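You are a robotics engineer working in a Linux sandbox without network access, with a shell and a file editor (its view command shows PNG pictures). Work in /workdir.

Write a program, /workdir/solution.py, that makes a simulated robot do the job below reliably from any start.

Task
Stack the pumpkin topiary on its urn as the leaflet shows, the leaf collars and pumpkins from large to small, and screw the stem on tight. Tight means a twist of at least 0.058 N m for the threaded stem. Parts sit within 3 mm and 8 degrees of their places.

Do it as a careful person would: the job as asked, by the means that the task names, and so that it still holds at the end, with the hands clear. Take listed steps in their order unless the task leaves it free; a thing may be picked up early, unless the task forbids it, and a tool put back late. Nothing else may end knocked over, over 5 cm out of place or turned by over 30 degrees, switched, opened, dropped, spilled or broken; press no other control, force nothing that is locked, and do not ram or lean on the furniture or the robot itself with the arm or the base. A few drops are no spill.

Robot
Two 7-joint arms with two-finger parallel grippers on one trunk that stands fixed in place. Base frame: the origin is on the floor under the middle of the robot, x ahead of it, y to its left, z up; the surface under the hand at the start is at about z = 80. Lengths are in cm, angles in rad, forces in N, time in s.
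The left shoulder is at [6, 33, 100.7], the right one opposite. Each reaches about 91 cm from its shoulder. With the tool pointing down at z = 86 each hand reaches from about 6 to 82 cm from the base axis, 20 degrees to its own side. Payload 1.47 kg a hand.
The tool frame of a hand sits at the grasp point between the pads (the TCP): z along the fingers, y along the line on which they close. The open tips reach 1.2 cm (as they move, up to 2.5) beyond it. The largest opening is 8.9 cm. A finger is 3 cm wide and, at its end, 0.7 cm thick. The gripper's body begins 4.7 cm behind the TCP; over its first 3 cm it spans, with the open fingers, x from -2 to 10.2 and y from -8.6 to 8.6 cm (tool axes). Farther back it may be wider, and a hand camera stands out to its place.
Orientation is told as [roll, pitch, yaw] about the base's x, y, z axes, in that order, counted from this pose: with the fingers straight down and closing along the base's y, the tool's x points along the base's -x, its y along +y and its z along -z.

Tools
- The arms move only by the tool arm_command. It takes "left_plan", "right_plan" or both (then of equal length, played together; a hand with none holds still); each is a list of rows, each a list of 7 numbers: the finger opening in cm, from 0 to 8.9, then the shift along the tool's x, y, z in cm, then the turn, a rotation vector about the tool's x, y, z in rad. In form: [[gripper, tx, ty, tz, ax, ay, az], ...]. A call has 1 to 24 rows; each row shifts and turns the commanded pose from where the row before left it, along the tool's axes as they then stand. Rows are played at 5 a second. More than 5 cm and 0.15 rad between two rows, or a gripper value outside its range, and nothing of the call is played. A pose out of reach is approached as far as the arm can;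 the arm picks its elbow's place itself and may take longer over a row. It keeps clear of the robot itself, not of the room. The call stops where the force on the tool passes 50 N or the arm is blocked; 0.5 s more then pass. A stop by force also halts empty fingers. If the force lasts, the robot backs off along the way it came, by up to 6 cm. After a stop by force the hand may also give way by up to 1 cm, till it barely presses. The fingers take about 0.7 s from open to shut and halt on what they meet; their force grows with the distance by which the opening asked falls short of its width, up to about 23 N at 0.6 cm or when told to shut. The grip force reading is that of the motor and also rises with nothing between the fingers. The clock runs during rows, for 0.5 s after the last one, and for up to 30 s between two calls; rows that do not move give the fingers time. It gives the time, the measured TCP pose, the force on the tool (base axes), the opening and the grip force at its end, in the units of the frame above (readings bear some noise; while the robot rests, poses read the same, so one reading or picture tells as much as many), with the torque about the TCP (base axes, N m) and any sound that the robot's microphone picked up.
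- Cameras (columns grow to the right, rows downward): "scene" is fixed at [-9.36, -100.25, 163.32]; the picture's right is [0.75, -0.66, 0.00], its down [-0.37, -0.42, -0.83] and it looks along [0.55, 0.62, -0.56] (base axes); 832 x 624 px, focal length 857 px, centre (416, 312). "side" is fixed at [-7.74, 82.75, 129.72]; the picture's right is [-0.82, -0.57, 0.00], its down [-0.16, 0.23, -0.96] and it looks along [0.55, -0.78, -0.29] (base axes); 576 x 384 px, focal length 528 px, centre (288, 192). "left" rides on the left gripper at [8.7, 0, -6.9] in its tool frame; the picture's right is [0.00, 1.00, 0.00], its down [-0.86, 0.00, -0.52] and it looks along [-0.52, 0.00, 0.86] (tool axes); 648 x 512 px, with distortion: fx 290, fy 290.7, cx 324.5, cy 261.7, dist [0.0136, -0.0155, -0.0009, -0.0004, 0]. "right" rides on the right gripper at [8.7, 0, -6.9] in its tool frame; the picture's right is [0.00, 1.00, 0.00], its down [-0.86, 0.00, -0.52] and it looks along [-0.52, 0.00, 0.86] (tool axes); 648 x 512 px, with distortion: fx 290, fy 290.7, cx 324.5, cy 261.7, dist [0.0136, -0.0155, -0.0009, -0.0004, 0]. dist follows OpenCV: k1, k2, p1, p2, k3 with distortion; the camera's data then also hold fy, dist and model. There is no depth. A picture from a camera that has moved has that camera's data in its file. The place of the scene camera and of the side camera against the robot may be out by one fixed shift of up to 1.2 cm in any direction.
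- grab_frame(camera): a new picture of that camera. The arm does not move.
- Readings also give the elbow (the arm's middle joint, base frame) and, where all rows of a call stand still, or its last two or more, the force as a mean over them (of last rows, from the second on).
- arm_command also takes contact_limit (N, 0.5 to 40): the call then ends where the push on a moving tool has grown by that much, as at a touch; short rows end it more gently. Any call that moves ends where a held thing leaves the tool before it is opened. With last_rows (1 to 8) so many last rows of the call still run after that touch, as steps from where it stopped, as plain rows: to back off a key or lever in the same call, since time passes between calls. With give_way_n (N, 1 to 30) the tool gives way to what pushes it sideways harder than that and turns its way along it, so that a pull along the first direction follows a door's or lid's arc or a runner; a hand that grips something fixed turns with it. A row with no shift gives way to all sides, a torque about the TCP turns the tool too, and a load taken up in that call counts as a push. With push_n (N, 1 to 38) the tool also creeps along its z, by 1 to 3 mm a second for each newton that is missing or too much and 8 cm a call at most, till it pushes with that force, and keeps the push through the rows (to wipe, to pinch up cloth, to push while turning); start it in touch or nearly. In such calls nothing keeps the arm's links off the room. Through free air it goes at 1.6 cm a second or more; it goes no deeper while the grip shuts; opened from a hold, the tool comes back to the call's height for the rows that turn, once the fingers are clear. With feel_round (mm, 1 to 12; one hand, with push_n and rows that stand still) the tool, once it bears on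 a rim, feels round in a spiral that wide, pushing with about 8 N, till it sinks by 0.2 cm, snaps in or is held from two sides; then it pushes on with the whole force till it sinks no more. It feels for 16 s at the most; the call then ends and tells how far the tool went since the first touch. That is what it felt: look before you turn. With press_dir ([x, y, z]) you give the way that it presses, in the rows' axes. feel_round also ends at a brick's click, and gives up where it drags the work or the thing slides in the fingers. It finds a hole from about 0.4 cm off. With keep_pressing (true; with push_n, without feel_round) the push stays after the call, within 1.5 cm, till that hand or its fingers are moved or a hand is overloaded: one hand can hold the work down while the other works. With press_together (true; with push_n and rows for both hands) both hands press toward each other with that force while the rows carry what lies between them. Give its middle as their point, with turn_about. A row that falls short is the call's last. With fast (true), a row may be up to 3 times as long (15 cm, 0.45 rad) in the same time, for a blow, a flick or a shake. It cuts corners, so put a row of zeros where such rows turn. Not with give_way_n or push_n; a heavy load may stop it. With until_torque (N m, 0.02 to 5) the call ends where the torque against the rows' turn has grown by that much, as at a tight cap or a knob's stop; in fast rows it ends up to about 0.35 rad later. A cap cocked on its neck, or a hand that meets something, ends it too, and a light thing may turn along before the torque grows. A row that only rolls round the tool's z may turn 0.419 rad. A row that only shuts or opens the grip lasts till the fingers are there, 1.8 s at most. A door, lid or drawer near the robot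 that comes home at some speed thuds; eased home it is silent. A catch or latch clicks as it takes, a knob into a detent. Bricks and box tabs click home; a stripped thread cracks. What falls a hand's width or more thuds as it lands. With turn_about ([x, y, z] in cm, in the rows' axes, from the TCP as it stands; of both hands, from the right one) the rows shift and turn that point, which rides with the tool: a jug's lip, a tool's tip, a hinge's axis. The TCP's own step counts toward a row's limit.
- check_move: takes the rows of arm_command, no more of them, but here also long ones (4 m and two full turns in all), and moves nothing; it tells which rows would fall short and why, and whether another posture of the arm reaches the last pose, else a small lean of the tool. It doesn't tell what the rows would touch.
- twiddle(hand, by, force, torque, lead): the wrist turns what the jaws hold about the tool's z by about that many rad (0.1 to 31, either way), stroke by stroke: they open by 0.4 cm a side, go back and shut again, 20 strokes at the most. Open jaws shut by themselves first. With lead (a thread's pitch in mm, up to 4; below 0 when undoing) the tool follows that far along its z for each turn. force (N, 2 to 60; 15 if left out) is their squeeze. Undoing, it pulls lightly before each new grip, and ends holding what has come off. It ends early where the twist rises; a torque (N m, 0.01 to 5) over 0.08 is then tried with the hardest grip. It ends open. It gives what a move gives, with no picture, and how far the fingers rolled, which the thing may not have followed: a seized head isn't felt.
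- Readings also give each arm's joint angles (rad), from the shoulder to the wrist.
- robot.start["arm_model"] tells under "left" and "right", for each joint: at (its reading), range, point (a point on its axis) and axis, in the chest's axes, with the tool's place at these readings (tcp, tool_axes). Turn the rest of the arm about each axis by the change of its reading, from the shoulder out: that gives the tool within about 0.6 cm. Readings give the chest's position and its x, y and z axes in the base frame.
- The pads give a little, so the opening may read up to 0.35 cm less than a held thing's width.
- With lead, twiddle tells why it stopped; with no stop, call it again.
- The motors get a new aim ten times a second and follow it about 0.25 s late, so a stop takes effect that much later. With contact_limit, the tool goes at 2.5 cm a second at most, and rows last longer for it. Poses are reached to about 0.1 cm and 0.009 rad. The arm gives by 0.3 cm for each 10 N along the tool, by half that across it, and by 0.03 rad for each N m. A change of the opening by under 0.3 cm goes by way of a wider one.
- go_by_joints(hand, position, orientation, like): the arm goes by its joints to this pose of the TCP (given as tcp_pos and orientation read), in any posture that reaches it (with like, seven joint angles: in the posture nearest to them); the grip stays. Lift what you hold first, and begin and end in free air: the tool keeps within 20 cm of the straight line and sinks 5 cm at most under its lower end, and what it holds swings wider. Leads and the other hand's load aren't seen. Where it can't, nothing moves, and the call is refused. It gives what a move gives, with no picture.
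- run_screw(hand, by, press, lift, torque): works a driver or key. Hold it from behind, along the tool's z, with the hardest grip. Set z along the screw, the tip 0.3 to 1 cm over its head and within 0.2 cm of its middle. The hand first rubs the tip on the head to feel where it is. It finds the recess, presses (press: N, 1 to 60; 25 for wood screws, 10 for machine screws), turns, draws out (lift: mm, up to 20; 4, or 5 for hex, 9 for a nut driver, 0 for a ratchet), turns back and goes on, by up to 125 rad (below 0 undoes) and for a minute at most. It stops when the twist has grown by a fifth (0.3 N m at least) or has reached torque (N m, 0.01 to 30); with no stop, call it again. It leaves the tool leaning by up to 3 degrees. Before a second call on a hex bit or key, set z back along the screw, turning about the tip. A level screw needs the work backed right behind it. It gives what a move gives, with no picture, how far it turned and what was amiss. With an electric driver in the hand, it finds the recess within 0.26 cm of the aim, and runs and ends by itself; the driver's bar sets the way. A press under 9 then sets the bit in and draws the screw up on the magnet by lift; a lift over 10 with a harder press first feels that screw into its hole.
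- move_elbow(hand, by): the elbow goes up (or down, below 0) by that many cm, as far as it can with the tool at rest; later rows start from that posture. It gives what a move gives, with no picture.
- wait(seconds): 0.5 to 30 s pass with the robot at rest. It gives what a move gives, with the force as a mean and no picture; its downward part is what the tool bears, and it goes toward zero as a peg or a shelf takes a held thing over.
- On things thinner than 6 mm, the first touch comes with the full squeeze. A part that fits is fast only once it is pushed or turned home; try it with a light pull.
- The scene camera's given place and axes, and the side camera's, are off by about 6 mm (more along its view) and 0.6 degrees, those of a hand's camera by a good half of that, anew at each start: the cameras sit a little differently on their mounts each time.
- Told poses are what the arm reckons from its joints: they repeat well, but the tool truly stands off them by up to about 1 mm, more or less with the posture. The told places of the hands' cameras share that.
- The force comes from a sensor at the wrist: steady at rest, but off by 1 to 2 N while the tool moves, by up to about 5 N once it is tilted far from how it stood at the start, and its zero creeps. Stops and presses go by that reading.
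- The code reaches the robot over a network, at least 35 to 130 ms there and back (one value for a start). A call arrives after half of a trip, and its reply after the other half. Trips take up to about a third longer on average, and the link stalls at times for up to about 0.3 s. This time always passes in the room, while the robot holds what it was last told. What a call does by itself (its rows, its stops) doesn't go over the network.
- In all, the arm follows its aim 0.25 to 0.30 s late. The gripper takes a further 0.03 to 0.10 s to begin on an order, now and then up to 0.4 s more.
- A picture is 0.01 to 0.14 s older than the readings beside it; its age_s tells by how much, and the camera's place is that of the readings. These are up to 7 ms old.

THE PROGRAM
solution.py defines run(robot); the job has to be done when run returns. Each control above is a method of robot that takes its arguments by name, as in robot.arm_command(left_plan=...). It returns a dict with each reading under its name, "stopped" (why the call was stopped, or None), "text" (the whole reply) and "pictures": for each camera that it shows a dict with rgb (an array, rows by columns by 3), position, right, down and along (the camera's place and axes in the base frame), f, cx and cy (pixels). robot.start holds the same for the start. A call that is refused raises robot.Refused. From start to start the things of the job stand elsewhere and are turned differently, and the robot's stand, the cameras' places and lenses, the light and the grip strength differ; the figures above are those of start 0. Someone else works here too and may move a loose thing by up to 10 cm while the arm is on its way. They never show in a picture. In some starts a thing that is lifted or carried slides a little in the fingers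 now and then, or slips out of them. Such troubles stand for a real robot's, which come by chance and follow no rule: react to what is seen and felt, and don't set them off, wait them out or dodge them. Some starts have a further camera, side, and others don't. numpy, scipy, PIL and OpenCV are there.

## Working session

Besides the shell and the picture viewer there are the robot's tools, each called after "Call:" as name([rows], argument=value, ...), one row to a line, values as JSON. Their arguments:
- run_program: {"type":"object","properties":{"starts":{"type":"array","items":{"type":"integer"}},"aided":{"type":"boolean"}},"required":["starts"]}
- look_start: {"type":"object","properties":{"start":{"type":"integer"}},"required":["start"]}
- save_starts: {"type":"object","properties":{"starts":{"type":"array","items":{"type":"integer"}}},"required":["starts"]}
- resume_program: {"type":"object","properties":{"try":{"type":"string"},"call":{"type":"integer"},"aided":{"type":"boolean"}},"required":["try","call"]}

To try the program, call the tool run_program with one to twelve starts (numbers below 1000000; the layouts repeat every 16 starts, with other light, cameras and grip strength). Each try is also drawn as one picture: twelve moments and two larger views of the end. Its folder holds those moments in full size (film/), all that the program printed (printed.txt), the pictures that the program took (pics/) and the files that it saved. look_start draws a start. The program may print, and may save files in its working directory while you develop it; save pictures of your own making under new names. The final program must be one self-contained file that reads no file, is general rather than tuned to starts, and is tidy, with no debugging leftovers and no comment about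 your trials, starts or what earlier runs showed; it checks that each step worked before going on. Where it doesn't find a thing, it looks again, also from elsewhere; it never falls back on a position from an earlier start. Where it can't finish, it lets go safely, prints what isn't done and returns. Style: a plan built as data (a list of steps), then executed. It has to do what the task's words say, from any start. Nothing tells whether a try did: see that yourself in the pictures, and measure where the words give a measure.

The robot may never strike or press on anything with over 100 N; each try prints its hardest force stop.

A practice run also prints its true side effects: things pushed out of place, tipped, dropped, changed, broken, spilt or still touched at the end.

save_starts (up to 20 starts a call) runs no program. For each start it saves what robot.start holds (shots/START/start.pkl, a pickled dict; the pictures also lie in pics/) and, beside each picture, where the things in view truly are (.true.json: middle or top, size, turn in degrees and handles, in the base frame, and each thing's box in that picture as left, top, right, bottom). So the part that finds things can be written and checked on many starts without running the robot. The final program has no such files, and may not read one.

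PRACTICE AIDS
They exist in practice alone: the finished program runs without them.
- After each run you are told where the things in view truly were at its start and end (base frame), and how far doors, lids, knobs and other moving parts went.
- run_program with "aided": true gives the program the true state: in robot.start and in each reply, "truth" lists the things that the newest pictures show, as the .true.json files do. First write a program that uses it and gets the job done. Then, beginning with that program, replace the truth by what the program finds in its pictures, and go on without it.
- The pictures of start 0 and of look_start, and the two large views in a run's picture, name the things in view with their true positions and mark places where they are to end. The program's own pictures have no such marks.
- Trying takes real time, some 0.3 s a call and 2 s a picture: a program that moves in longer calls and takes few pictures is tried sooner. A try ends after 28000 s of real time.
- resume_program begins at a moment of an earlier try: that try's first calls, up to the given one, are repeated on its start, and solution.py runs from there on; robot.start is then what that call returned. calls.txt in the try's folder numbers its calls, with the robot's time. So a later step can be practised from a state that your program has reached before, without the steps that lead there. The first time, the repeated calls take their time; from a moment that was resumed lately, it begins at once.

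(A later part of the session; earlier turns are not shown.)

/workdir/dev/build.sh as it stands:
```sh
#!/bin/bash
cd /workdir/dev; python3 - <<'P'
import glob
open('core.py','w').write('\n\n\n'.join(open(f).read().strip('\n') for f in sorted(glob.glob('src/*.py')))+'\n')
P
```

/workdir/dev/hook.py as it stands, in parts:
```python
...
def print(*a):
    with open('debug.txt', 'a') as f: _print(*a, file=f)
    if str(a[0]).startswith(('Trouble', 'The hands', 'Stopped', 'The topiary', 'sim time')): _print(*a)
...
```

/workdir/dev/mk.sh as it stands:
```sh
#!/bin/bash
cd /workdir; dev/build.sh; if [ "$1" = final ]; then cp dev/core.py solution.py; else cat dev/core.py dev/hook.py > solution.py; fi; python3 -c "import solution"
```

Call:
run_program(starts=[208,209,210,211,212,213,214,215])

```text
start 208: the program ran to its end; ended at 912 s after 536 calls; force stops 0; side effects: none; picture: runs/046_start208/film.png
truly, at the start (base frame, cm): topiary urn middle [65.2, -15.4, 91.5], turned -13.0 degrees; leaf collar middle [73.6, -47.1, 81.5], turned -179.0 degrees; large topiary pumpkin middle [49.2, -12.4, 82.2], turned -58.0 degrees; leaf collar middle [46.5, -28.4, 81.0], turned -119.0 degrees; middle-sized topiary pumpkin middle [65.9, 1.8, 82.8], turned 168.0 degrees; leaf collar middle [54.0, -47.7, 81.7], turned 73.0 degrees; small topiary pumpkin middle [50.2, 13.9, 82.5], turned 78.0 degrees; threaded stem middle [46.2, -4.4, 81.7], turned 113.0 degrees; mini pumpkin middle [51.7, 33.0, 83.6], turned 118.0 degrees; topiary pumpkin board middle [58.4, 10.9, 80.4], turned -88.0 degrees; mini pumpkin middle [58.0, 34.5, 83.6], turned -5.0 degrees; tall foam gourd middle [57.0, 41.7, 87.5], turned -76.0 degrees; wooden crate middle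 [55.0, 41.0, 85.5], turned 0.0 degrees
truly, at the end (base frame, cm): topiary urn middle [65.2, -15.4, 91.5], turned -14.0 degrees; leaf collar middle [65.2, -15.3, 86.8], turned -150.0 degrees; large topiary pumpkin middle [65.3, -15.4, 89.8], turned -74.0 degrees; leaf collar middle [65.3, -15.4, 92.8], turned 158.0 degrees; middle-sized topiary pumpkin middle [65.2, -15.4, 95.5], turned 152.0 degrees; leaf collar middle [65.2, -15.4, 98.2], turned 117.0 degrees; small topiary pumpkin middle [65.2, -15.4, 100.6], turned 46.0 degrees; threaded stem middle [65.2, -15.4, 103.9], turned 128.0 degrees; tall foam gourd middle [57.0, 41.7, 87.5], turned -76.0 degrees; wooden crate middle [55.0, 41.0, 85.5], turned 0.0 degrees; mini pumpkin middle [51.7, 33.0, 83.6], turned 118.0 degrees; fabric maple leaf middle [51.5, -56.3, 80.0], its own corners [[55.6, -54.9, 80.0], [47.8, -53.9, 80.0], [46.9, -58.3, 80.0], [55.4, -59.4, 80.0]], 100% lying open; mini pumpkin middle [58.0, 34.5, 83.6], turned -5.0 degrees
truly, parts that move: lantern door turns from 0 (shut) to 120 (open) degrees: 0 at the start, 0 to 0 on the way, 0 at the end; middle bench drawer slides from 0 (shut) to 360 (open) mm: 0 at the start, 0 to 0 on the way, 0 at the end
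The topiary is stacked and its stem is tight.

start 209: the program ran to its end; ended at 888 s after 482 calls; force stops 0; side effects: none; picture: runs/046_start209/film.png
truly, at the start (base frame, cm): topiary urn middle [51.3, -15.2, 91.5], turned -156.0 degrees; leaf collar middle [56.9, -51.1, 81.7], turned 33.0 degrees; large topiary pumpkin middle [62.3, 10.8, 83.1], turned -72.0 degrees; leaf collar middle [64.0, -30.1, 81.7], turned -133.0 degrees; middle-sized topiary pumpkin middle [64.5, -0.2, 82.8], turned 70.0 degrees; leaf collar middle [50.6, -39.4, 81.7], turned 104.0 degrees; small topiary pumpkin middle [76.3, 9.2, 81.6], turned -101.0 degrees; threaded stem middle [54.2, -30.9, 82.6], turned 44.0 degrees; fabric maple leaf middle [56.5, -61.3, 80.0], its own corners [[60.6, -59.9, 80.0], [52.8, -58.9, 80.0], [51.9, -63.3, 80.0], [60.4, -64.4, 80.0]], 100% lying open; mini pumpkin middle [56.7, 28.0, 83.6], turned 118.0 degrees; fabric maple leaf middle [55.9, -80.8, 80.0], its own corners [[60.2, -80.9, 80.0], [53.3, -77.2, 80.0], [50.9, -81.0, 80.0], [58.5, -85.0, 80.0]], 100% lying open; fabric maple leaf middle [63.2, -70.1, 80.0], its own corners [[63.4, -74.5, 80.0], [66.6, -67.2, 80.0], [62.6, -65.1, 80.0], [59.2, -73.0, 80.0]], 100% lying open; wooden crate middle [60.0, 36.0, 85.5], turned 0.0 degrees; mini pumpkin middle [63.0, 29.5, 83.6], turned -5.0 degrees; topiary pumpkin board middle [61.1, 4.7, 80.4], turned -84.0 degrees; tall foam gourd middle [62.0, 36.7, 87.5], turned -76.0 degrees
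truly, at the end (base frame, cm): topiary urn middle [51.4, -15.2, 91.5], turned -156.0 degrees; leaf collar middle [51.4, -15.1, 86.8], turned 78.0 degrees; large topiary pumpkin middle [51.4, -15.1, 89.8], turned -132.0 degrees; leaf collar middle [51.4, -15.1, 92.8], turned -103.0 degrees; middle-sized topiary pumpkin middle [51.4, -15.1, 95.5], turned 39.0 degrees; leaf collar middle [51.4, -15.1, 98.2], turned 133.0 degrees; small topiary pumpkin middle [51.4, -15.1, 100.6], turned -118.0 degrees; threaded stem middle [51.4, -15.2, 103.9], turned 47.0 degrees; wooden crate middle [60.0, 36.0, 85.5], turned 0.0 degrees; tall foam gourd middle [62.0, 36.7, 87.5], turned -76.0 degrees
truly, parts that move: middle bench drawer slides from 0 (shut) to 360 (open) mm: 0 at the start, 0 to 0 on the way, 0 at the end; right bench drawer slides from 0 (shut) to 360 (open) mm: 0 at the start, 0 to 0 on the way, 0 at the end; lantern door turns from 0 (shut) to 120 (open) degrees: 0 at the start, 0 to 0 on the way, 0 at the end
The topiary is stacked and its stem is tight.

start 210: the program ran to its end; ended at 1066 s after 608 calls; force stops 0; side effects: none; picture: runs/046_start210/film.png
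truly, at the start (base frame, cm): topiary urn middle [54.9, -14.8, 91.5], turned -149.0 degrees; leaf collar middle [65.8, -53.2, 81.5], turned 140.0 degrees; large topiary pumpkin middle [69.5, -4.2, 82.7], turned -4.0 degrees; leaf collar middle [55.6, -32.1, 81.7], turned 12.0 degrees; middle-sized topiary pumpkin middle [81.8, 15.2, 81.9], turned 176.0 degrees; leaf collar middle [52.8, -54.3, 81.5], turned 76.0 degrees; small topiary pumpkin middle [62.5, 13.4, 82.5], turned 97.0 degrees; threaded stem middle [52.8, -0.8, 80.9], turned -90.0 degrees; mini pumpkin middle [56.7, 28.0, 83.6], turned 118.0 degrees; mini pumpkin middle [63.0, 29.5, 83.6], turned -5.0 degrees
truly, at the end (base frame, cm): topiary urn middle [54.9, -14.8, 91.5], turned -148.0 degrees; leaf collar middle [55.0, -14.9, 86.8], turned -164.0 degrees; large topiary pumpkin middle [54.9, -14.7, 89.8], turned 53.0 degrees; leaf collar middle [54.9, -14.7, 92.8], turned 42.0 degrees; middle-sized topiary pumpkin middle [54.9, -14.7, 95.5], turned 145.0 degrees; leaf collar middle [54.9, -14.8, 98.2], turned 123.0 degrees; small topiary pumpkin middle [54.9, -14.7, 100.6], turned 97.0 degrees; threaded stem middle [54.9, -14.8, 103.9], turned 15.0 degrees
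truly, parts that move: middle bench drawer slides from 0 (shut) to 360 (open) mm: 0 at the start, 0 to 0 on the way, 0 at the end; lantern door turns from 0 (shut) to 120 (open) degrees: 0 at the start, 0 to 0 on the way, 0 at the end; left bench drawer slides from 0 (shut) to 360 (open) mm: 0 at the start, 0 to 0 on the way, 0 at the end
The topiary is stacked and its stem is tight.

start 211: the program ran to its end; ended at 918 s after 514 calls; force stops 0; side effects: none; picture: runs/046_start211/film.png
truly, at the start (base frame, cm): topiary urn middle [70.2, -13.7, 91.5], turned 180.0 degrees; leaf collar middle [75.2, -42.2, 81.7], turned 111.0 degrees; large topiary pumpkin middle [56.0, -15.0, 82.2], turned -37.0 degrees; leaf collar middle [68.7, -24.1, 80.8], turned -81.0 degrees; middle-sized topiary pumpkin middle [48.6, 4.1, 81.9], turned 161.0 degrees; leaf collar middle [58.4, -51.1, 81.7], turned -168.0 degrees; small topiary pumpkin middle [57.0, -25.2, 81.6], turned -130.0 degrees; threaded stem middle [65.1, -36.1, 82.6], turned -19.0 degrees; topiary pumpkin board middle [66.5, 6.6, 80.4], turned -95.0 degrees
truly, at the end (base frame, cm): topiary urn middle [70.5, -12.7, 91.5], turned 80.0 degrees; leaf collar middle [70.6, -12.7, 86.8], turned 38.0 degrees; large topiary pumpkin middle [70.6, -12.7, 89.8], turned -154.0 degrees; leaf collar middle [70.6, -12.6, 92.8], turned -152.0 degrees; middle-sized topiary pumpkin middle [70.6, -12.6, 95.5], turned 30.0 degrees; leaf collar middle [70.6, -12.6, 98.2], turned 133.0 degrees; small topiary pumpkin middle [70.6, -12.6, 100.6], turned 108.0 degrees; threaded stem middle [70.5, -12.7, 103.9], turned -168.0 degrees
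truly, parts that move: middle bench drawer slides from 0 (shut) to 360 (open) mm: 0 at the start, 0 to 0 on the way, 0 at the end; lantern door turns from 0 (shut) to 120 (open) degrees: 0 at the start, 0 to 0 on the way, 0 at the end; right bench drawer slides from 0 (shut) to 360 (open) mm: 0 at the start, 0 to 0 on the way, 0 at the end
The topiary is stacked and its stem is tight.

start 212: the program ran to its end; ended at 936 s after 539 calls; force stops 0; side effects: none; picture: runs/046_start212/film.png
truly, at the start (base frame, cm): topiary urn middle [56.9, -15.9, 91.5], turned 88.0 degrees; leaf collar middle [59.1, -33.4, 81.7], turned -59.0 degrees; large topiary pumpkin middle [44.8, -2.8, 82.2], turned -175.0 degrees; leaf collar middle [46.6, -30.0, 81.5], turned -69.0 degrees; middle-sized topiary pumpkin middle [71.8, 12.7, 82.3], turned -122.0 degrees; leaf collar middle [53.6, -54.1, 81.7], turned -101.0 degrees; small topiary pumpkin middle [46.5, -19.9, 81.6], turned -143.0 degrees; threaded stem middle [68.5, -18.8, 81.7], turned 117.0 degrees; mini pumpkin middle [51.7, 28.0, 83.6], turned 118.0 degrees; topiary pumpkin board middle [60.5, 8.0, 80.4], turned -88.0 degrees; topiary collar board middle [55.4, -42.8, 80.4], turned -90.0 degrees; mini pumpkin middle [58.0, 29.5, 83.6], turned -5.0 degrees; wooden crate middle [55.0, 36.0, 85.5], turned 0.0 degrees; tall foam gourd middle [57.0, 36.7, 87.5], turned -76.0 degrees
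truly, at the end (base frame, cm): topiary urn middle [56.9, -15.7, 91.5], turned 70.0 degrees; leaf collar middle [56.9, -15.6, 86.8], turned -77.0 degrees; large topiary pumpkin middle [56.8, -15.7, 89.8], turned 138.0 degrees; leaf collar middle [56.8, -15.6, 92.8], turned -69.0 degrees; middle-sized topiary pumpkin middle [56.8, -15.7, 95.5], turned -159.0 degrees; leaf collar middle [56.8, -15.7, 98.2], turned -30.0 degrees; small topiary pumpkin middle [56.8, -15.7, 100.6], turned -163.0 degrees; threaded stem middle [56.9, -15.7, 103.9], turned 171.0 degrees; topiary collar board middle [55.4, -42.8, 80.4], turned -90.0 degrees; fabric maple leaf middle [51.5, -61.3, 80.0], its own corners [[55.6, -59.9, 80.0], [47.8, -58.9, 80.0], [46.9, -63.3, 80.0], [55.4, -64.4, 80.0]], 100% lying open
truly, parts that move: lantern door turns from 0 (shut) to 120 (open) degrees: 0 at the start, 0 to 0 on the way, 0 at the end; middle bench drawer slides from 0 (shut) to 360 (open) mm: 0 at the start, 0 to 0 on the way, 0 at the end; left bench drawer slides from 0 (shut) to 360 (open) mm: 0 at the start, 0 to 0 on the way, 0 at the end; right bench drawer slides from 0 (shut) to 360 (open) mm: 0 at the start, 0 to 0 on the way, 0 at the end
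The topiary is stacked and its stem is tight.

start 213: the program ran to its end; ended at 870 s after 494 calls; force stops 0; side effects: none; picture: runs/046_start213/film.png
truly, at the start (base frame, cm): topiary urn middle [48.5, -12.6, 91.5], turned 34.0 degrees; leaf collar middle [61.3, -50.7, 81.7], turned -22.0 degrees; large topiary pumpkin middle [47.8, 13.1, 83.1], turned -20.0 degrees; leaf collar middle [63.0, -21.9, 80.8], turned 9.0 degrees; middle-sized topiary pumpkin middle [66.3, -10.1, 81.9], turned -8.0 degrees; leaf collar middle [48.4, -42.3, 81.7], turned 97.0 degrees; small topiary pumpkin middle [44.2, -0.9, 82.1], turned 62.0 degrees; threaded stem middle [58.0, -41.3, 82.6], turned -12.0 degrees; mini pumpkin middle [51.7, 28.0, 83.6], turned 118.0 degrees; topiary pumpkin board middle [57.5, 6.8, 80.4], turned -81.0 degrees; mini pumpkin middle [58.0, 29.5, 83.6], turned -5.0 degrees; tall foam gourd middle [57.0, 36.7, 87.5], turned -76.0 degrees; wooden crate middle [55.0, 36.0, 85.5], turned 0.0 degrees
truly, at the end (base frame, cm): topiary urn middle [48.5, -12.6, 91.5], turned 34.0 degrees; leaf collar middle [48.6, -12.6, 86.8], turned 23.0 degrees; large topiary pumpkin middle [48.5, -12.6, 89.8], turned -65.0 degrees; leaf collar middle [48.5, -12.7, 92.8], turned 39.0 degrees; middle-sized topiary pumpkin middle [48.5, -12.6, 95.5], turned 20.0 degrees; leaf collar middle [48.5, -12.7, 98.2], turned 141.0 degrees; small topiary pumpkin middle [48.5, -12.7, 100.6], turned 46.0 degrees; threaded stem middle [48.5, -12.6, 103.9], turned 18.0 degrees; tall foam gourd middle [57.0, 36.7, 87.5], turned -76.0 degrees; wooden crate middle [55.0, 36.0, 85.5], turned 0.0 degrees; mini pumpkin middle [51.7, 28.0, 83.6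], turned 118.0 degrees; fabric maple leaf middle [51.5, -61.3, 80.0], its own corners [[55.6, -59.9, 80.0], [47.8, -58.9, 80.0], [46.9, -63.3, 80.0], [55.4, -64.4, 80.0]], 100% lying open; topiary collar board middle [58.7, -42.1, 80.4], turned -95.0 degrees; mini pumpkin middle [58.0, 29.5, 83.6], turned -5.0 degrees
truly, parts that move: lantern door turns from 0 (shut) to 120 (open) degrees: 0 at the start, 0 to 0 on the way, 0 at the end; middle bench drawer slides from 0 (shut) to 360 (open) mm: 0 at the start, 0 to 0 on the way, 0 at the end; left bench drawer slides from 0 (shut) to 360 (open) mm: 0 at the start, 0 to 0 on the way, 0 at the end
The topiary is stacked and its stem is tight.

start 214: the program ran to its end; ended at 931 s after 541 calls; force stops 0; side effects: none; picture: runs/046_start214/film.png
truly, at the start (base frame, cm): topiary urn middle [65.8, -14.0, 91.5], turned -89.0 degrees; leaf collar middle [63.2, -52.0, 81.5], turned 49.0 degrees; large topiary pumpkin middle [54.8, -21.0, 82.2], turned -50.0 degrees; leaf collar middle [61.8, -35.8, 81.7], turned -22.0 degrees; middle-sized topiary pumpkin middle [58.3, 10.6, 82.8], turned 12.0 degrees; leaf collar middle [46.8, -53.6, 81.1], turned -143.0 degrees; small topiary pumpkin middle [45.2, -6.4, 81.6], turned -41.0 degrees; threaded stem middle [51.2, -38.9, 82.6], turned 169.0 degrees; mini pumpkin middle [51.7, 28.0, 83.6], turned 118.0 degrees; mini pumpkin middle [58.0, 29.5, 83.6], turned -5.0 degrees; topiary pumpkin board middle [59.2, 4.2, 80.4], turned -101.0 degrees; tall foam gourd middle [57.0, 36.7, 87.5], turned -76.0 degrees; wooden crate middle [55.0, 36.0, 85.5], turned 0.0 degrees; mini pumpkin middle [72.7, 28.0, 83.6], turned -47.0 degrees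; wooden crate middle [76.0, 36.0, 85.5], turned 0.0 degrees
truly, at the end (base frame, cm): topiary urn middle [65.8, -14.1, 91.5], turned -91.0 degrees; leaf collar middle [65.7, -14.1, 86.8], turned 73.0 degrees; large topiary pumpkin middle [65.8, -14.0, 89.8], turned -83.0 degrees; leaf collar middle [65.8, -14.1, 92.8], turned -9.0 degrees; middle-sized topiary pumpkin middle [65.8, -14.1, 95.5], turned -6.0 degrees; leaf collar middle [65.8, -14.1, 98.2], turned -94.0 degrees; small topiary pumpkin middle [65.8, -14.0, 100.6], turned -59.0 degrees; threaded stem middle [65.8, -14.1, 103.9], turned -178.0 degrees; tall foam gourd middle [57.0, 36.7, 87.5], turned -76.0 degrees; wooden crate middle [55.0, 36.0, 85.5], turned 0.0 degrees; mini pumpkin middle [51.7, 28.0, 83.6], turned 118.0 degrees; mini pumpkin middle [58.0, 29.5, 83.6], turned -5.0 degrees
truly, parts that move: lantern door turns from 0 (shut) to 120 (open) degrees: 0 at the start, 0 to 0 on the way, 0 at the end; middle bench drawer slides from 0 (shut) to 360 (open) mm: 0 at the start, 0 to 0 on the way, 0 at the end; right bench drawer slides from 0 (shut) to 360 (open) mm: 0 at the start, 0 to 0 on the way, 0 at the end
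Trouble with the large pumpkin: the large pumpkin is no longer there
The topiary is stacked and its stem is tight.

start 215: the program ran to its end; ended at 946 s after 531 calls; force stops 0; side effects: none; picture: runs/046_start215/film.png
truly, at the start (base frame, cm): topiary urn middle [66.7, -2.6, 91.5], turned -174.0 degrees; leaf collar middle [68.7, -36.8, 81.7], turned -170.0 degrees; large topiary pumpkin middle [55.5, 6.5, 82.2], turned -82.0 degrees; leaf collar middle [70.8, -16.4, 81.7], turned 166.0 degrees; middle-sized topiary pumpkin middle [55.1, 15.7, 81.9], turned -92.0 degrees; leaf collar middle [55.9, -39.1, 81.5], turned -117.0 degrees; small topiary pumpkin middle [72.8, 15.1, 82.5], turned 8.0 degrees; threaded stem middle [76.2, 4.0, 81.7], turned -134.0 degrees; topiary pumpkin board middle [67.0, 21.5, 80.4], turned -81.0 degrees
truly, at the end (base frame, cm): topiary urn middle [66.6, -2.6, 91.5], turned -175.0 degrees; leaf collar middle [66.6, -2.6, 86.8], turned -140.0 degrees; large topiary pumpkin middle [66.6, -2.7, 89.8], turned -113.0 degrees; leaf collar middle [66.6, -2.7, 92.8], turned 165.0 degrees; middle-sized topiary pumpkin middle [66.6, -2.7, 95.5], turned -108.0 degrees; leaf collar middle [66.6, -2.6, 98.2], turned 56.0 degrees; small topiary pumpkin middle [66.6, -2.7, 100.6], turned -9.0 degrees; threaded stem middle [66.6, -2.6, 103.9], turned -29.0 degrees
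truly, parts that move: middle bench drawer slides from 0 (shut) to 360 (open) mm: 0 at the start, 0 to 0 on the way, 0 at the end; lantern door turns from 0 (shut) to 120 (open) degrees: 0 at the start, 0 to 0 on the way, 0 at the end
Trouble with the small leaf collar: the right arm was stopped: stopped (right hand): the held thing left the tool; the commanded pose is now the measured one
The topiary is stacked and its stem is tight.
```

```bash
cd /workdir; ls runs/046_start211; tail -42 runs/046_start211/calls.txt | cut -c1-260
```

```text
calls.txt
film
film.png
pics
printed.txt
solution.py
473 841.3 s arm_command
474 844.5 s arm_command
475 846.0 s arm_command
476 848.3 s arm_command
477 849.6 s arm_command
478 853.6 s arm_command
479 855.0 s arm_command
480 857.3 s arm_command
481 858.5 s arm_command
482 861.7 s arm_command
483 863.2 s arm_command
484 865.5 s arm_command
485 866.8 s arm_command
486 870.0 s arm_command
487 871.5 s arm_command
488 873.7 s arm_command
489 874.7 s arm_command
490 877.4 s arm_command
491 878.4 s arm_command
492 879.7 s arm_command
493 882.9 s arm_command
494 885.2 s arm_command
495 887.7 s arm_command
496 888.7 s arm_command
497 891.2 s arm_command
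498 892.3 s arm_command
499 893.3 s arm_command
500 894.3 s arm_command
501 895.4 s arm_command
502 897.2 s arm_command
503 898.1 s go_by_joints
504 899.9 s go_by_joints
505 901.7 s go_by_joints
506 902.6 s go_by_joints
507 902.7 s grab_frame
508 908.2 s arm_command
509 908.2 s grab_frame
510 913.8 s arm_command
511 913.9 s grab_frame
512 915.1 s go_by_joints
513 916.8 s go_by_joints
514 918.4 s go_by_joints
```

View /workdir/runs/046_start211/film.png

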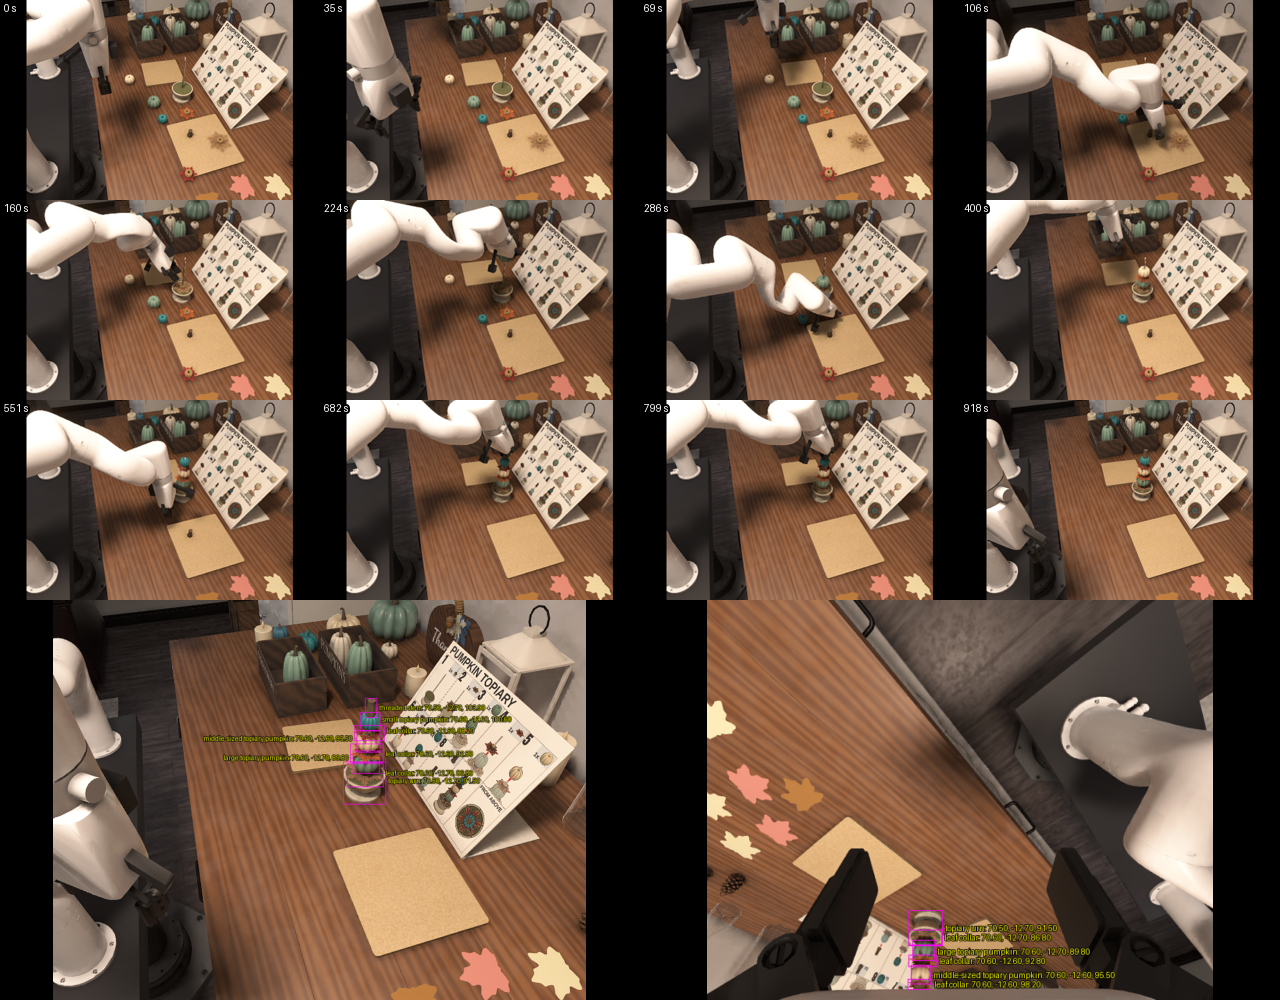

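```bash
cd /workdir && cat dev/hook.py | head -70; cat dev/ex.sh dev/exp_head.py; for s in 208 209 210 211 212 213 214 215; do python3 - $s <<'E'
import sys
L=[l.split() for l in open(f'/workdir/runs/046_start{sys.argv[1]}/calls.txt') if l[0].isdigit()]
t=[float(l[1]) for l in L]; k=[l[3] for l in L]
# longest run of arm_command
best=(0,0);i=0
while i<len(k):
    j=i
    while j<len(k) and k[j]=='arm_command': j+=1
    if j-i>best[1]-best[0]: best=(i,j)
    i=j+1
i,j=best
print(sys.argv[1],'calls',L[i][0],L[j-1][0],j-i,' '.join('%.1f'%(t[m]-t[m-1]) for m in range(j-26,j)))
E
done
```

```text
# ======== development hooks (not in the final program)
import pickle as _pk, time as _tm, sys as _sys
np.set_printoptions(precision=2, suppress=True, linewidth=200)
_SHORT = {URN: 'urn', LARGE_COLLAR: 'cL', LARGE_PUMPKIN: 'pL', MIDDLE_COLLAR: 'cM', MIDDLE_PUMPKIN: 'pM', SMALL_COLLAR: 'cS', SMALL_PUMPKIN: 'pS', STEM: 'stem'}
_T, _LOG, _STACK, _N = {}, [], [], [0]
_print = print
def print(*a):
    with open('debug.txt', 'a') as f: _print(*a, file=f)
    if str(a[0]).startswith(('Trouble', 'The hands', 'Stopped', 'The topiary', 'sim time')): _print(*a)
def _tname(t):
    if t['name'] == 'leaf collar': return {8.4: 'cL', 6.8: 'cM', 5.7: 'cS'}[t['size'][0]]
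    return {'large topiary pumpkin': 'pL', 'middle-sized topiary pumpkin': 'pM', 'small topiary pumpkin': 'pS', 'threaded stem': 'stem', 'topiary urn': 'urn'}.get(t['name'])
class _Spy:
    def __init__(s, r): s.r = r; s.start = r.start; s.Refused = r.Refused; s.t = 0; s.see(r.start)
    def see(s, d):
        for t in d.get('truth') or []:
            if _tname(t):
                n = _tname(t); _T[n] = t
    def __getattr__(s, k):
        def f(**a):
            _N[0] += 1; d = getattr(s.r, k)(**a); s.see(d); s.t = d.get('time', s.t)
            if k != 'grab_frame' and ((d.get('stopped') and not (_T and 'turn_about' in a)) or 'feel_round' in a or 'heard' in d['text']):
                h = a.get('hand') or ('left' if 'left_plan' in a else 'right')
                ex = [l for l in d['text'].split('\n') if l and not l.startswith(('left_', 'right_', 'time', 'chest', 'stopped', 'left joints', 'right joints'))]
                print(f'    #{_N[0]} {_STACK[-1] if _STACK else ""} {k} {"FEEL" if "feel_round" in a else ""} stop={str(d["stopped"]).replace("the force on the tool changed by as much as", "LIMIT")[:60]} z={d[h+"_tcp_pos"][2]:.2f} F={np.array(d[h+"_force"])} Tz={d[h+"_wrist_torque"][2]} gap={d[h+"_finger_gap"]}', str(ex)[:260])
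            return d
        return f
_look = Hand.look
def _look2(s):
    v = _look(s); p = dict(v.picture)
    _LOG.append(dict(tag='/'.join(_STACK), n=_N[0], cam=s.name, pic=p, T=dict(_T), gap=s.gap, mount=s.mount and (s.mount.p, s.mount.R), tone=s.board_tone,
                     part=s.part and _SHORT[s.part], held=s.part and (s.held.p.copy(), s.held.R), poses={_SHORT[k]: (x.p, x.R) for k, x in s.rig.space.poses.items()}))
    if s.part and _T:
        t = _T[_SHORT[s.part]]; d = np.array(t['centre']) - (v.tool @ s.held).p
        print(f'    #{_N[0]} HELD {_SHORT[s.part]} true-thought {d} in tool {v.tool.R.T @ d} tilt {t["tilt"]} gap {s.gap}; urn true-thought {np.array(_T["urn"]["centre"][:2]) - s.rig.space.poses[URN].p[:2]}')
    return v
Hand.look = _look2
def _wrap(name):
    f = getattr(Job, name)
    def g(s, *a, **k):
        _STACK.append(name + ''.join(' ' + _SHORT[x] for x in a if isinstance(x, Part)))
        try: return f(s, *a, **k)
        finally: _STACK.pop()
    setattr(Job, name, g)
for _n in [n for n, f in vars(Job).items() if callable(f) and not n.startswith('_') and n not in ('has_room', 'set_pose', 'take_over', 'likely_places', 'neighbours')]: _wrap(_n)
PLAN = [(t, *[getattr(Job, x.__name__) if callable(x) else x for x in a]) for t, *a in PLAN]
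_take = Job.take
def _take2(s, part, grasp):
    _take(s, part, grasp)
    if _T: grasp.take.hand.look()
Job.take = _take2
_swing = Hand.swing
def _swing2(s, angle, twist, press=0):
    r = _swing(s, angle, twist, press); _N.append(0)
    if _T and (r or press or len(_N) > 35 or len(_N) == 2):
        s.rig.robot.grab_frame(camera='scene'); u, t = _T['urn'], _T['stem']
        print(f"    #{_N[0]} swing {len(_N) - 1} {np.degrees(angle):.0f} {twist} {r and r[8:17]} z {s.pose.p[2]:.2f} gap {s.gap} urn {u['centre'][:2]} y{u['yaw']:.0f} stem z {t['centre'][2]} rel {(u['yaw'] - t['yaw']) % 360:.0f}")
    return r
Hand.swing = _swing2
_find_way = Hand.find_way
def _find_way2(s, goal):
    t0 = _tm.process_time(); w = _find_way(s, goal)
    if s.part and w: print(f'    #{_N[0]} carry', s.pose.p, *[s.arm.pose(q).p for q in w], 'top %.0f' % max(s.arm.pose(q).p[2] for q in np.linspace(w[0], w[max(0, len(w) - 2)], 12)), 'dq %.1f' % np.abs(goal - s.q).max(), f'{_tm.process_time() - t0:.1f}s')
    return w
Hand.find_way = _find_way2
_measure = measure
def measure(views, part, place):
    pose, fit = _measure(views, part, place); t = _T.get(_SHORT[part])
#!/bin/bash
# usage: ex.sh run part [expfile]
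cd /workdir; dev/mk.sh; cat ${3:-dev/exp.py} >> solution.py; echo "\"/workdir/runs/$1/state_$2.pkl\"" > dev/resume.json; grep "== $2 begins" runs/$1/debug.txt

def _resume(spy):
    import json; d = _pk.load(open(json.load(open('/workdir/dev/resume.json')), 'rb'))
    spy.start = dict(spy.start, **d['start']); job = Job(spy); inv = {v: k for k, v in _SHORT.items()}; _N[0] = d['n']
    for k, h in job.hands.items(): h.mount, h.board_tone, h.asked_gap = Pose(*d['cal'][k][0]), d['cal'][k][1], h.gap
    k = GRID_SHAPE[0] - len(d['room'][1]); job.space.floor, job.space.bare, job.space.distance = [np.concatenate([np.repeat(m[:1], k * f, 0), m]) for m, f in zip(d['room'], (4, 1, 1))]; job.stacked = list(STACK[:d['stacked']])
    job.space.poses = {inv[k]: Pose(*v) for k, v in d['poses'].items()}
    experiment(job, spy)
208 calls 370 526 157 1.9 2.8 0.9 2.2 1.0 2.7 1.0 2.1 1.0 2.8 0.9 2.2 1.1 2.8 1.0 2.3 1.1 2.8 1.0 1.1 1.4 1.0 1.2 1.0 1.0 2.0
209 calls 318 474 157 1.1 2.9 1.1 2.3 1.3 2.8 1.2 2.3 1.3 2.9 1.0 2.3 1.3 2.8 1.2 2.2 1.1 3.5 1.0 1.1 1.6 1.1 0.8 1.1 1.1 2.5
210 calls 443 599 157 1.0 2.8 1.0 2.2 1.0 2.8 1.0 2.2 1.0 2.9 1.0 2.2 1.0 2.8 1.0 2.2 1.0 3.6 1.0 1.1 1.5 1.0 0.8 1.0 1.0 2.4
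211 calls 326 502 177 1.3 4.0 1.4 2.3 1.2 3.2 1.5 2.3 1.3 3.2 1.5 2.2 1.0 2.7 1.0 1.3 3.2 2.3 2.5 1.0 2.5 1.1 1.0 1.0 1.1 1.8
212 calls 374 530 157 1.0 2.8 1.0 2.2 1.1 3.6 1.8 2.2 1.2 2.8 1.4 2.2 1.2 3.6 1.0 2.2 1.0 3.8 1.0 1.2 1.4 1.0 0.8 1.0 1.0 2.4
213 calls 330 486 157 1.0 2.8 1.1 2.2 1.0 2.9 1.0 2.2 1.0 2.9 1.0 2.2 1.3 2.8 1.0 2.3 1.2 2.9 1.1 1.2 1.4 1.0 0.8 1.1 1.0 2.7
214 calls 375 531 157 1.2 2.7 1.0 2.2 1.1 2.8 1.0 2.2 1.1 2.8 1.0 2.3 0.9 3.6 1.8 2.3 1.0 2.6 1.0 1.2 1.3 1.0 1.3 1.1 1.0 2.0
215 calls 365 521 157 1.3 2.8 1.0 2.3 1.2 2.8 1.1 2.2 1.2 2.8 1.0 2.4 1.0 2.9 1.0 2.5 1.2 2.6 1.0 1.0 1.4 1.0 1.4 1.3 1.0 2.0
```

```bash
cd /workdir && cp solution.py dev/final_v1.py && dev/mk.sh && sed -n 70,120p dev/hook.py
```

```text
    pose, fit = _measure(views, part, place); t = _T.get(_SHORT[part])
    print(f'  #{_N[0]} measured {_SHORT[part]} {pose.p} tilt {np.degrees(angle_between(pose.axis, UP)):.0f} fit {fit:.2f}', f'| err {pose.p - t["centre"]} tilt {t["tilt"]}' if t else '')
    return pose, fit
def _show(name):
    f = globals()[name]
    def g(*a):
        t0 = _tm.process_time(); r = f(*a)
        print(f'  {name}', r and f'{r.take.hand.name} lean {r.lean} cost {r.take.cost:.1f}+{r.put.cost:.1f} to {r.put.poses[2].p}' if isinstance(r, Grasp) or not r else '', f'{_tm.process_time() - t0:.1f}s'); return r
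    globals()[name] = g
_show('threading_grasp'); _show('moving_grasp'); _show('turning_grasp')
_shows_at = shows_at
def shows_at(views, part, pose):
    r = _shows_at(views, part, pose); sh = lattice(3, 0.25, [0]); sc = search(views, pose, sh, outlines_of(part), 2.5); t = _T.get(_SHORT[part])
    print(f'    #{_N[0]} shows {_STACK[-1].split()[0]} {_SHORT[part]} {r} {sc[norm(sh) < .4].max():.2f}/{sc[norm(sh) > 1].max():.2f}', f'true off {norm((pose.p - t["centre"])[:2 if part is URN else 3]):.1f}' if t else ''); return r
_fit_on = Job.fit_on
def _fit_on2(s, part, fasten):
    _pk.dump(dict(n=_N[0], cal={k: ((h.mount.p, h.mount.R), h.board_tone) for k, h in s.hands.items()}, room=(s.space.floor, s.space.bare, s.space.distance), stacked=len(s.stacked),
                  poses={_SHORT[k]: (x.p, x.R) for k, x in s.space.poses.items()}, start={k: s.robot.start[k] for k in ('arm_model', 'chest position', 'chest axes')}), open(f'state_{_SHORT[part]}.pkl', 'wb'))
    print(f'== {_SHORT[part]} begins after call {_N[0]}')
    return _fit_on(s, part, fasten)
PLAN = [(t, *[_fit_on2 if x is _fit_on else x for x in a]) for t, *a in PLAN]
def _resume(spy):
    import json; d = _pk.load(open(json.load(open('/workdir/dev/resume.json')), 'rb'))
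    spy.start = dict(spy.start, **d['start']); job = Job(spy); inv = {v: k for k, v in _SHORT.items()}; _N[0] = d['n']
    for k, h in job.hands.items(): h.mount, h.board_tone, h.asked_gap = Pose(*d['cal'][k][0]), d['cal'][k][1], h.gap
    k = GRID_SHAPE[0] - len(d['room'][1]); job.space.floor, job.space.bare, job.space.distance = [np.concatenate([np.repeat(m[:1], k * f, 0), m]) for m, f in zip(d['room'], (4, 1, 1))]; job.stacked = list(STACK[:d['stacked']])
    job.space.poses = {inv[k]: Pose(*v) for k, v in d['poses'].items()}
    for _, step, *a in PLAN[2 + d['stacked']:]: step(job, *a)
_run = run
def run(robot):
    spy = _Spy(robot)
    try: (_resume if spy.start['time'] > 1 else _run)(spy)
    finally:
        print('sim time', spy.t, 'calls', _N[0], 'pics', len(_LOG), 'cpu %.0f' % _tm.process_time())
        for e in _LOG: e['pic']['rgb'] = cv2.imencode('.png', e['pic']['rgb'])[1]
        _pk.dump(_LOG, open('log.pkl', 'wb'))
```

Call:
run_program(starts=[211], aided=true)

```text
start 211: the program ran to its end; ended at 1126 s after 682 calls; force stops 0; side effects: none; picture: runs/047_start211/film.png
truly, at the start (base frame, cm): topiary urn middle [70.2, -13.7, 91.5], turned 180.0 degrees; leaf collar middle [75.2, -42.2, 81.7], turned 111.0 degrees; large topiary pumpkin middle [56.0, -15.0, 82.2], turned -37.0 degrees; leaf collar middle [68.7, -24.1, 80.8], turned -81.0 degrees; middle-sized topiary pumpkin middle [48.6, 4.1, 81.9], turned 161.0 degrees; leaf collar middle [58.4, -51.1, 81.7], turned -168.0 degrees; small topiary pumpkin middle [57.0, -25.2, 81.6], turned -130.0 degrees; threaded stem middle [65.1, -36.1, 82.6], turned -19.0 degrees; topiary pumpkin board middle [66.5, 6.6, 80.4], turned -95.0 degrees
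truly, at the end (base frame, cm): topiary urn middle [71.1, -12.2, 91.5], turned 21.0 degrees; leaf collar middle [71.1, -12.2, 86.8], turned -20.0 degrees; large topiary pumpkin middle [71.1, -12.2, 89.8], turned 150.0 degrees; leaf collar middle [71.1, -12.2, 92.8], turned 149.0 degrees; middle-sized topiary pumpkin middle [71.1, -12.2, 95.5], turned -30.0 degrees; leaf collar middle [71.1, -12.2, 98.2], turned 78.0 degrees; small topiary pumpkin middle [71.1, -12.2, 100.6], turned 66.0 degrees; threaded stem middle [71.1, -12.2, 103.9], turned -156.0 degrees
truly, parts that move: lantern door turns from 0 (shut) to 120 (open) degrees: 0 at the start, 0 to 0 on the way, 0 at the end; middle bench drawer slides from 0 (shut) to 360 (open) mm: 0 at the start, 0 to 0 on the way, 0 at the end; right bench drawer slides from 0 (shut) to 360 (open) mm: 0 at the start, 0 to 0 on the way, 0 at the end
Trouble with the stem: the stem is not in the fingers
Stopped: the stem was not found. Not done: screw the stem on tight; take the hands away
sim time 1125.7 calls 682 pics 109 cpu 46
```

```bash
cd /workdir && sed -n '/== stem begins/,$p' runs/047_start211/debug.txt | cut -c1-230
```

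```text
== stem begins after call 313
  #321 measured stem [ 65.07 -36.1   82.59] tilt 0 fit 0.83 | err [-0.03 -0.   -0.01] tilt 0
  threading_grasp right lean 0.5 cost 2.0+2.9 to [ 70.1  -16.69 109.59] 1.2s
    #324 shows take stem True 0.69/0.40 true off 0.0
    #330 HELD stem true-thought [0.04 0.02 0.04] in tool [-0.06 -0.01 -0.01] tilt 1 gap 1.59; urn true-thought [ 0.1  -0.03]
    #330 carry [ 62.35 -38.81  90.6 ] [ 62.21 -38.89  91.  ] [ 70.1  -27.65  91.  ] [ 70.1  -22.03 109.75] top 91 dq 1.4 0.1s
    #333 HELD stem true-thought [-0.06  0.03 -0.01] in tool [-0.02  0.06  0.03] tilt 0 gap 1.59; urn true-thought [ 0.1  -0.03]
    #333 shows approach_rod urn True 0.57/0.30 true off 0.1
    #336 thread arm_command  stop=stopped in row 7 (right hand): LIMIT was asked; the commande z=106.22 F=[ 0.3 -0.6  0.4] Tz=-0.06 gap=1.59 []
    #339 swing 1 60 0.1 None z 106.20 gap 1.59 urn [70.1, -13.6] y180 stem z 104.5 rel 214
    #476 swing 35 60 0.1 None z 105.66 gap 1.59 urn [70.2, -13.6] y179 stem z 103.9 rel 95
    #481 swing 36 60 0.1 None z 105.60 gap 1.59 urn [70.2, -13.6] y179 stem z 103.9 rel 155
    #486 swing 37 60 0.14 in row 12 z 105.56 gap 1.57 urn [70.2, -13.5] y178 stem z 103.9 rel 173
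    #490 swing 38 15 0.14 None z 105.51 gap 1.59 urn [70.3, -13.4] y176 stem z 103.9 rel 174
    #495 swing 39 60 0.14 None z 105.24 gap 1.57 urn [70.8, -13.1] y159 stem z 103.9 rel 175
    #500 swing 40 60 0.14 None z 105.22 gap 1.57 urn [71.0, -13.4] y127 stem z 103.9 rel 176
    #505 swing 41 60 0.14 None z 105.37 gap 1.57 urn [70.9, -13.2] y76 stem z 104.0 rel 176
    #510 swing 42 60 0.14 None z 105.27 gap 1.59 urn [70.9, -12.6] y21 stem z 104.0 rel 177
Trouble with the stem: the stem is not in the fingers
  #525 measured stem [ 71.41 -14.91  80.95] tilt 100 fit 0.60 | err [  0.31  -2.71 -22.95] tilt 0
  #607 measured stem [ 68.95 -10.12  80.87] tilt 100 fit 0.52 | err [ -2.15   2.08 -23.03] tilt 0
  #613 measured stem [69.22 -9.61 80.92] tilt 95 fit 0.47 | err [ -1.88   2.59 -22.98] tilt 0
Stopped: the stem was not found. Not done: screw the stem on tight; take the hands away
sim time 1125.7 calls 682 pics 109 cpu 46
```

```bash
cd /workdir; for d in runs/029_* runs/031_* runs/041_* runs/045_*; do echo $d $(grep -A12 '== stem begins' $d/debug.txt | grep -o 'lean [-0-9.]*' | tail -1); grep ' swing [0-9]' $d/debug.txt | tail -n +2 | awk '{o=""; for(i=3;i<=NF;i++){ if($i=="gap"||$i=="stem"){i+=($i=="gap")?1:2; continue}; o=o" "$i}; print "  "o}' | tail -n +2 | cut -c1-90; done
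```

```text
runs/029_start48 lean 0.0
   36 60 0.1 None z 105.88 urn [65.2, -15.4] y-14 rel 197
   37 60 0.1 in row 4 z 105.86 urn [65.2, -15.4] y-14 rel 207
   38 50 0.14 in row 6 z 105.85 urn [65.2, -15.4] y-14 rel 216
   39 40 0.14 in row 4 z 105.85 urn [65.2, -15.4] y-14 rel 217
runs/029_start54 lean 0.3
   36 60 0.1 None z 106.05 urn [65.8, -14.0] y-90 rel 72
   37 60 0.1 in row 3 z 106.03 urn [65.8, -14.0] y-90 rel 80
   38 53 0.14 in row 5 z 106.02 urn [65.8, -14.0] y-90 rel 86
   39 47 0.14 in row 4 z 106.02 urn [65.8, -14.0] y-90 rel 88
runs/029_start56 lean 0.0
   36 60 0.1 None z 105.84 urn [63.9, -10.6] y-98 rel 38
   37 60 0.1 None z 105.88 urn [63.8, -10.3] y-148 rel 47
   38 60 0.1 None z 105.85 urn [64.4, -10.2] y157 rel 51
   39 60 0.1 in row 8 z 105.91 urn [63.4, -10.8] y122 rel 52
   40 23 0.14 None z 105.97 urn [63.9, -11.2] y101 rel 53
   41 60 0.1 in row 7 z 105.58 urn [63.7, -11.3] y80 rel 51
   42 38 0.14 in row 5 z 105.64 urn [63.6, -11.3] y80 rel 54
   43 35 0.14 in row 4 z 105.64 urn [63.6, -11.3] y80 rel 54
runs/029_start57 lean 0.3
   36 60 0.1 None z 106.16 urn [60.2, -21.8] y-88 rel 257
   37 60 0.1 in row 4 z 106.16 urn [60.2, -21.8] y-88 rel 265
   38 51 0.14 in row 5 z 106.15 urn [60.2, -21.8] y-88 rel 272
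   39 44 0.14 in row 5 z 106.15 urn [60.2, -21.8] y-88 rel 275
runs/029_start59 lean 0.0
   36 60 0.1 None z 105.63 urn [63.0, -13.1] y-138 rel 239
   37 60 0.1 in row 4 z 105.66 urn [63.0, -13.1] y-138 rel 253
   38 46 0.14 in row 7 z 105.67 urn [63.0, -13.1] y-138 rel 265
   39 31 0.14 in row 5 z 105.68 urn [63.0, -13.1] y-138 rel 266
runs/029_start60 lean 0.5
   36 60 0.1 None z 105.61 urn [67.5, 1.9] y78 rel 273
   37 60 0.1 in row 4 z 105.61 urn [67.5, 1.9] y78 rel 284
   38 49 0.14 in row 5 z 105.62 urn [67.5, 1.9] y78 rel 292
   39 41 0.14 in row 5 z 105.61 urn [67.5, 1.9] y78 rel 294
runs/031_start49 lean 0.0
   36 60 0.1 None z 105.69 urn [51.4, -15.1] y-159 rel 143
   37 60 0.14 in row 11 z 105.74 urn [51.4, -15.1] y-159 rel 160
   38 26 0.14 in row 5 z 105.73 urn [51.4, -15.1] y-159 rel 161
runs/031_start50 lean 0.0
   36 60 0.1 None z 106.07 urn [54.8, -14.6] y-151 rel 238
   37 60 0.14 in row 7 z 106.05 urn [54.8, -14.6] y-151 rel 256
   38 41 0.14 in row 5 z 106.05 urn [54.8, -14.6] y-151 rel 258
runs/031_start51 lean 0.5
   36 60 0.1 None z 105.67 urn [70.2, -13.6] y179 rel 151
   37 60 0.14 in row 7 z 105.68 urn [70.2, -13.6] y179 rel 166
   38 44 0.14 in row 5 z 105.68 urn [70.2, -13.6] y179 rel 170
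runs/031_start53 lean 0.0
   36 60 0.1 None z 105.89 urn [48.5, -12.6] y34 rel 0
   37 60 0.14 in row 8 z 105.82 urn [48.5, -12.6] y34 rel 12
   38 38 0.14 in row 5 z 105.82 urn [48.5, -12.6] y34 rel 15
runs/031_start61 lean 0.0
   36 60 0.1 None z 105.69 urn [46.6, -4.9] y80 rel 210
   37 60 0.14 in row 8 z 105.80 urn [46.8, -4.8] y76 rel 229
   38 41 0.14 in row 4 z 105.80 urn [46.8, -4.8] y77 rel 231
runs/031_start63 lean 0.3
   36 60 0.1 None z 106.12 urn [59.4, 0.0] y-82 rel 337
   37 60 0.14 in row 7 z 106.14 urn [59.4, -0.2] y-85 rel 354
   38 41 0.14 in row 4 z 106.13 urn [59.4, -0.2] y-85 rel 355
runs/041_start50
runs/041_start54
runs/041_start59
runs/041_start76
runs/041_start77
runs/041_start93
runs/045_start42
```

```bash
cd /workdir && grep -h "screw_on" runs/043_start200/debug.txt | head -3 | cut -c1-250; grep -rh "until_torque\|torque against\|twist" runs/02[1-4]*/printed.txt runs/02[1-4]*/debug.txt 2>/dev/null | cut -c1-200 | sort | uniq -c | sort -rn | head -5; grep -n "def screw_on" -A24 dev/src/80_job.py | head -5
```

```text
    #544 screw_on arm_command  stop=stopped in row 6 (right hand): the torque grew by the amount z=105.82 F=[-0.6  0.3  0.7] Tz=-0.04 gap=1.56 []
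    #547 screw_on arm_command  stop=stopped in row 5 (right hand): the torque grew by the amount z=105.82 F=[-0.1  0.1  0.3] Tz=-0.04 gap=1.56 []
265:    def screw_on(self, hand):
266-        """Turns the stem a flat at a time, swinging the tool round the rod. Once the wrist feels it seat, or the thread
267-        is used up, it is turned harder, with the urn pressed to the table so that it doesn't roll along."""
268-        start, strokes = hand.pose, 0
269-        stopped, stops, firm_stops = False, 0, 0
```

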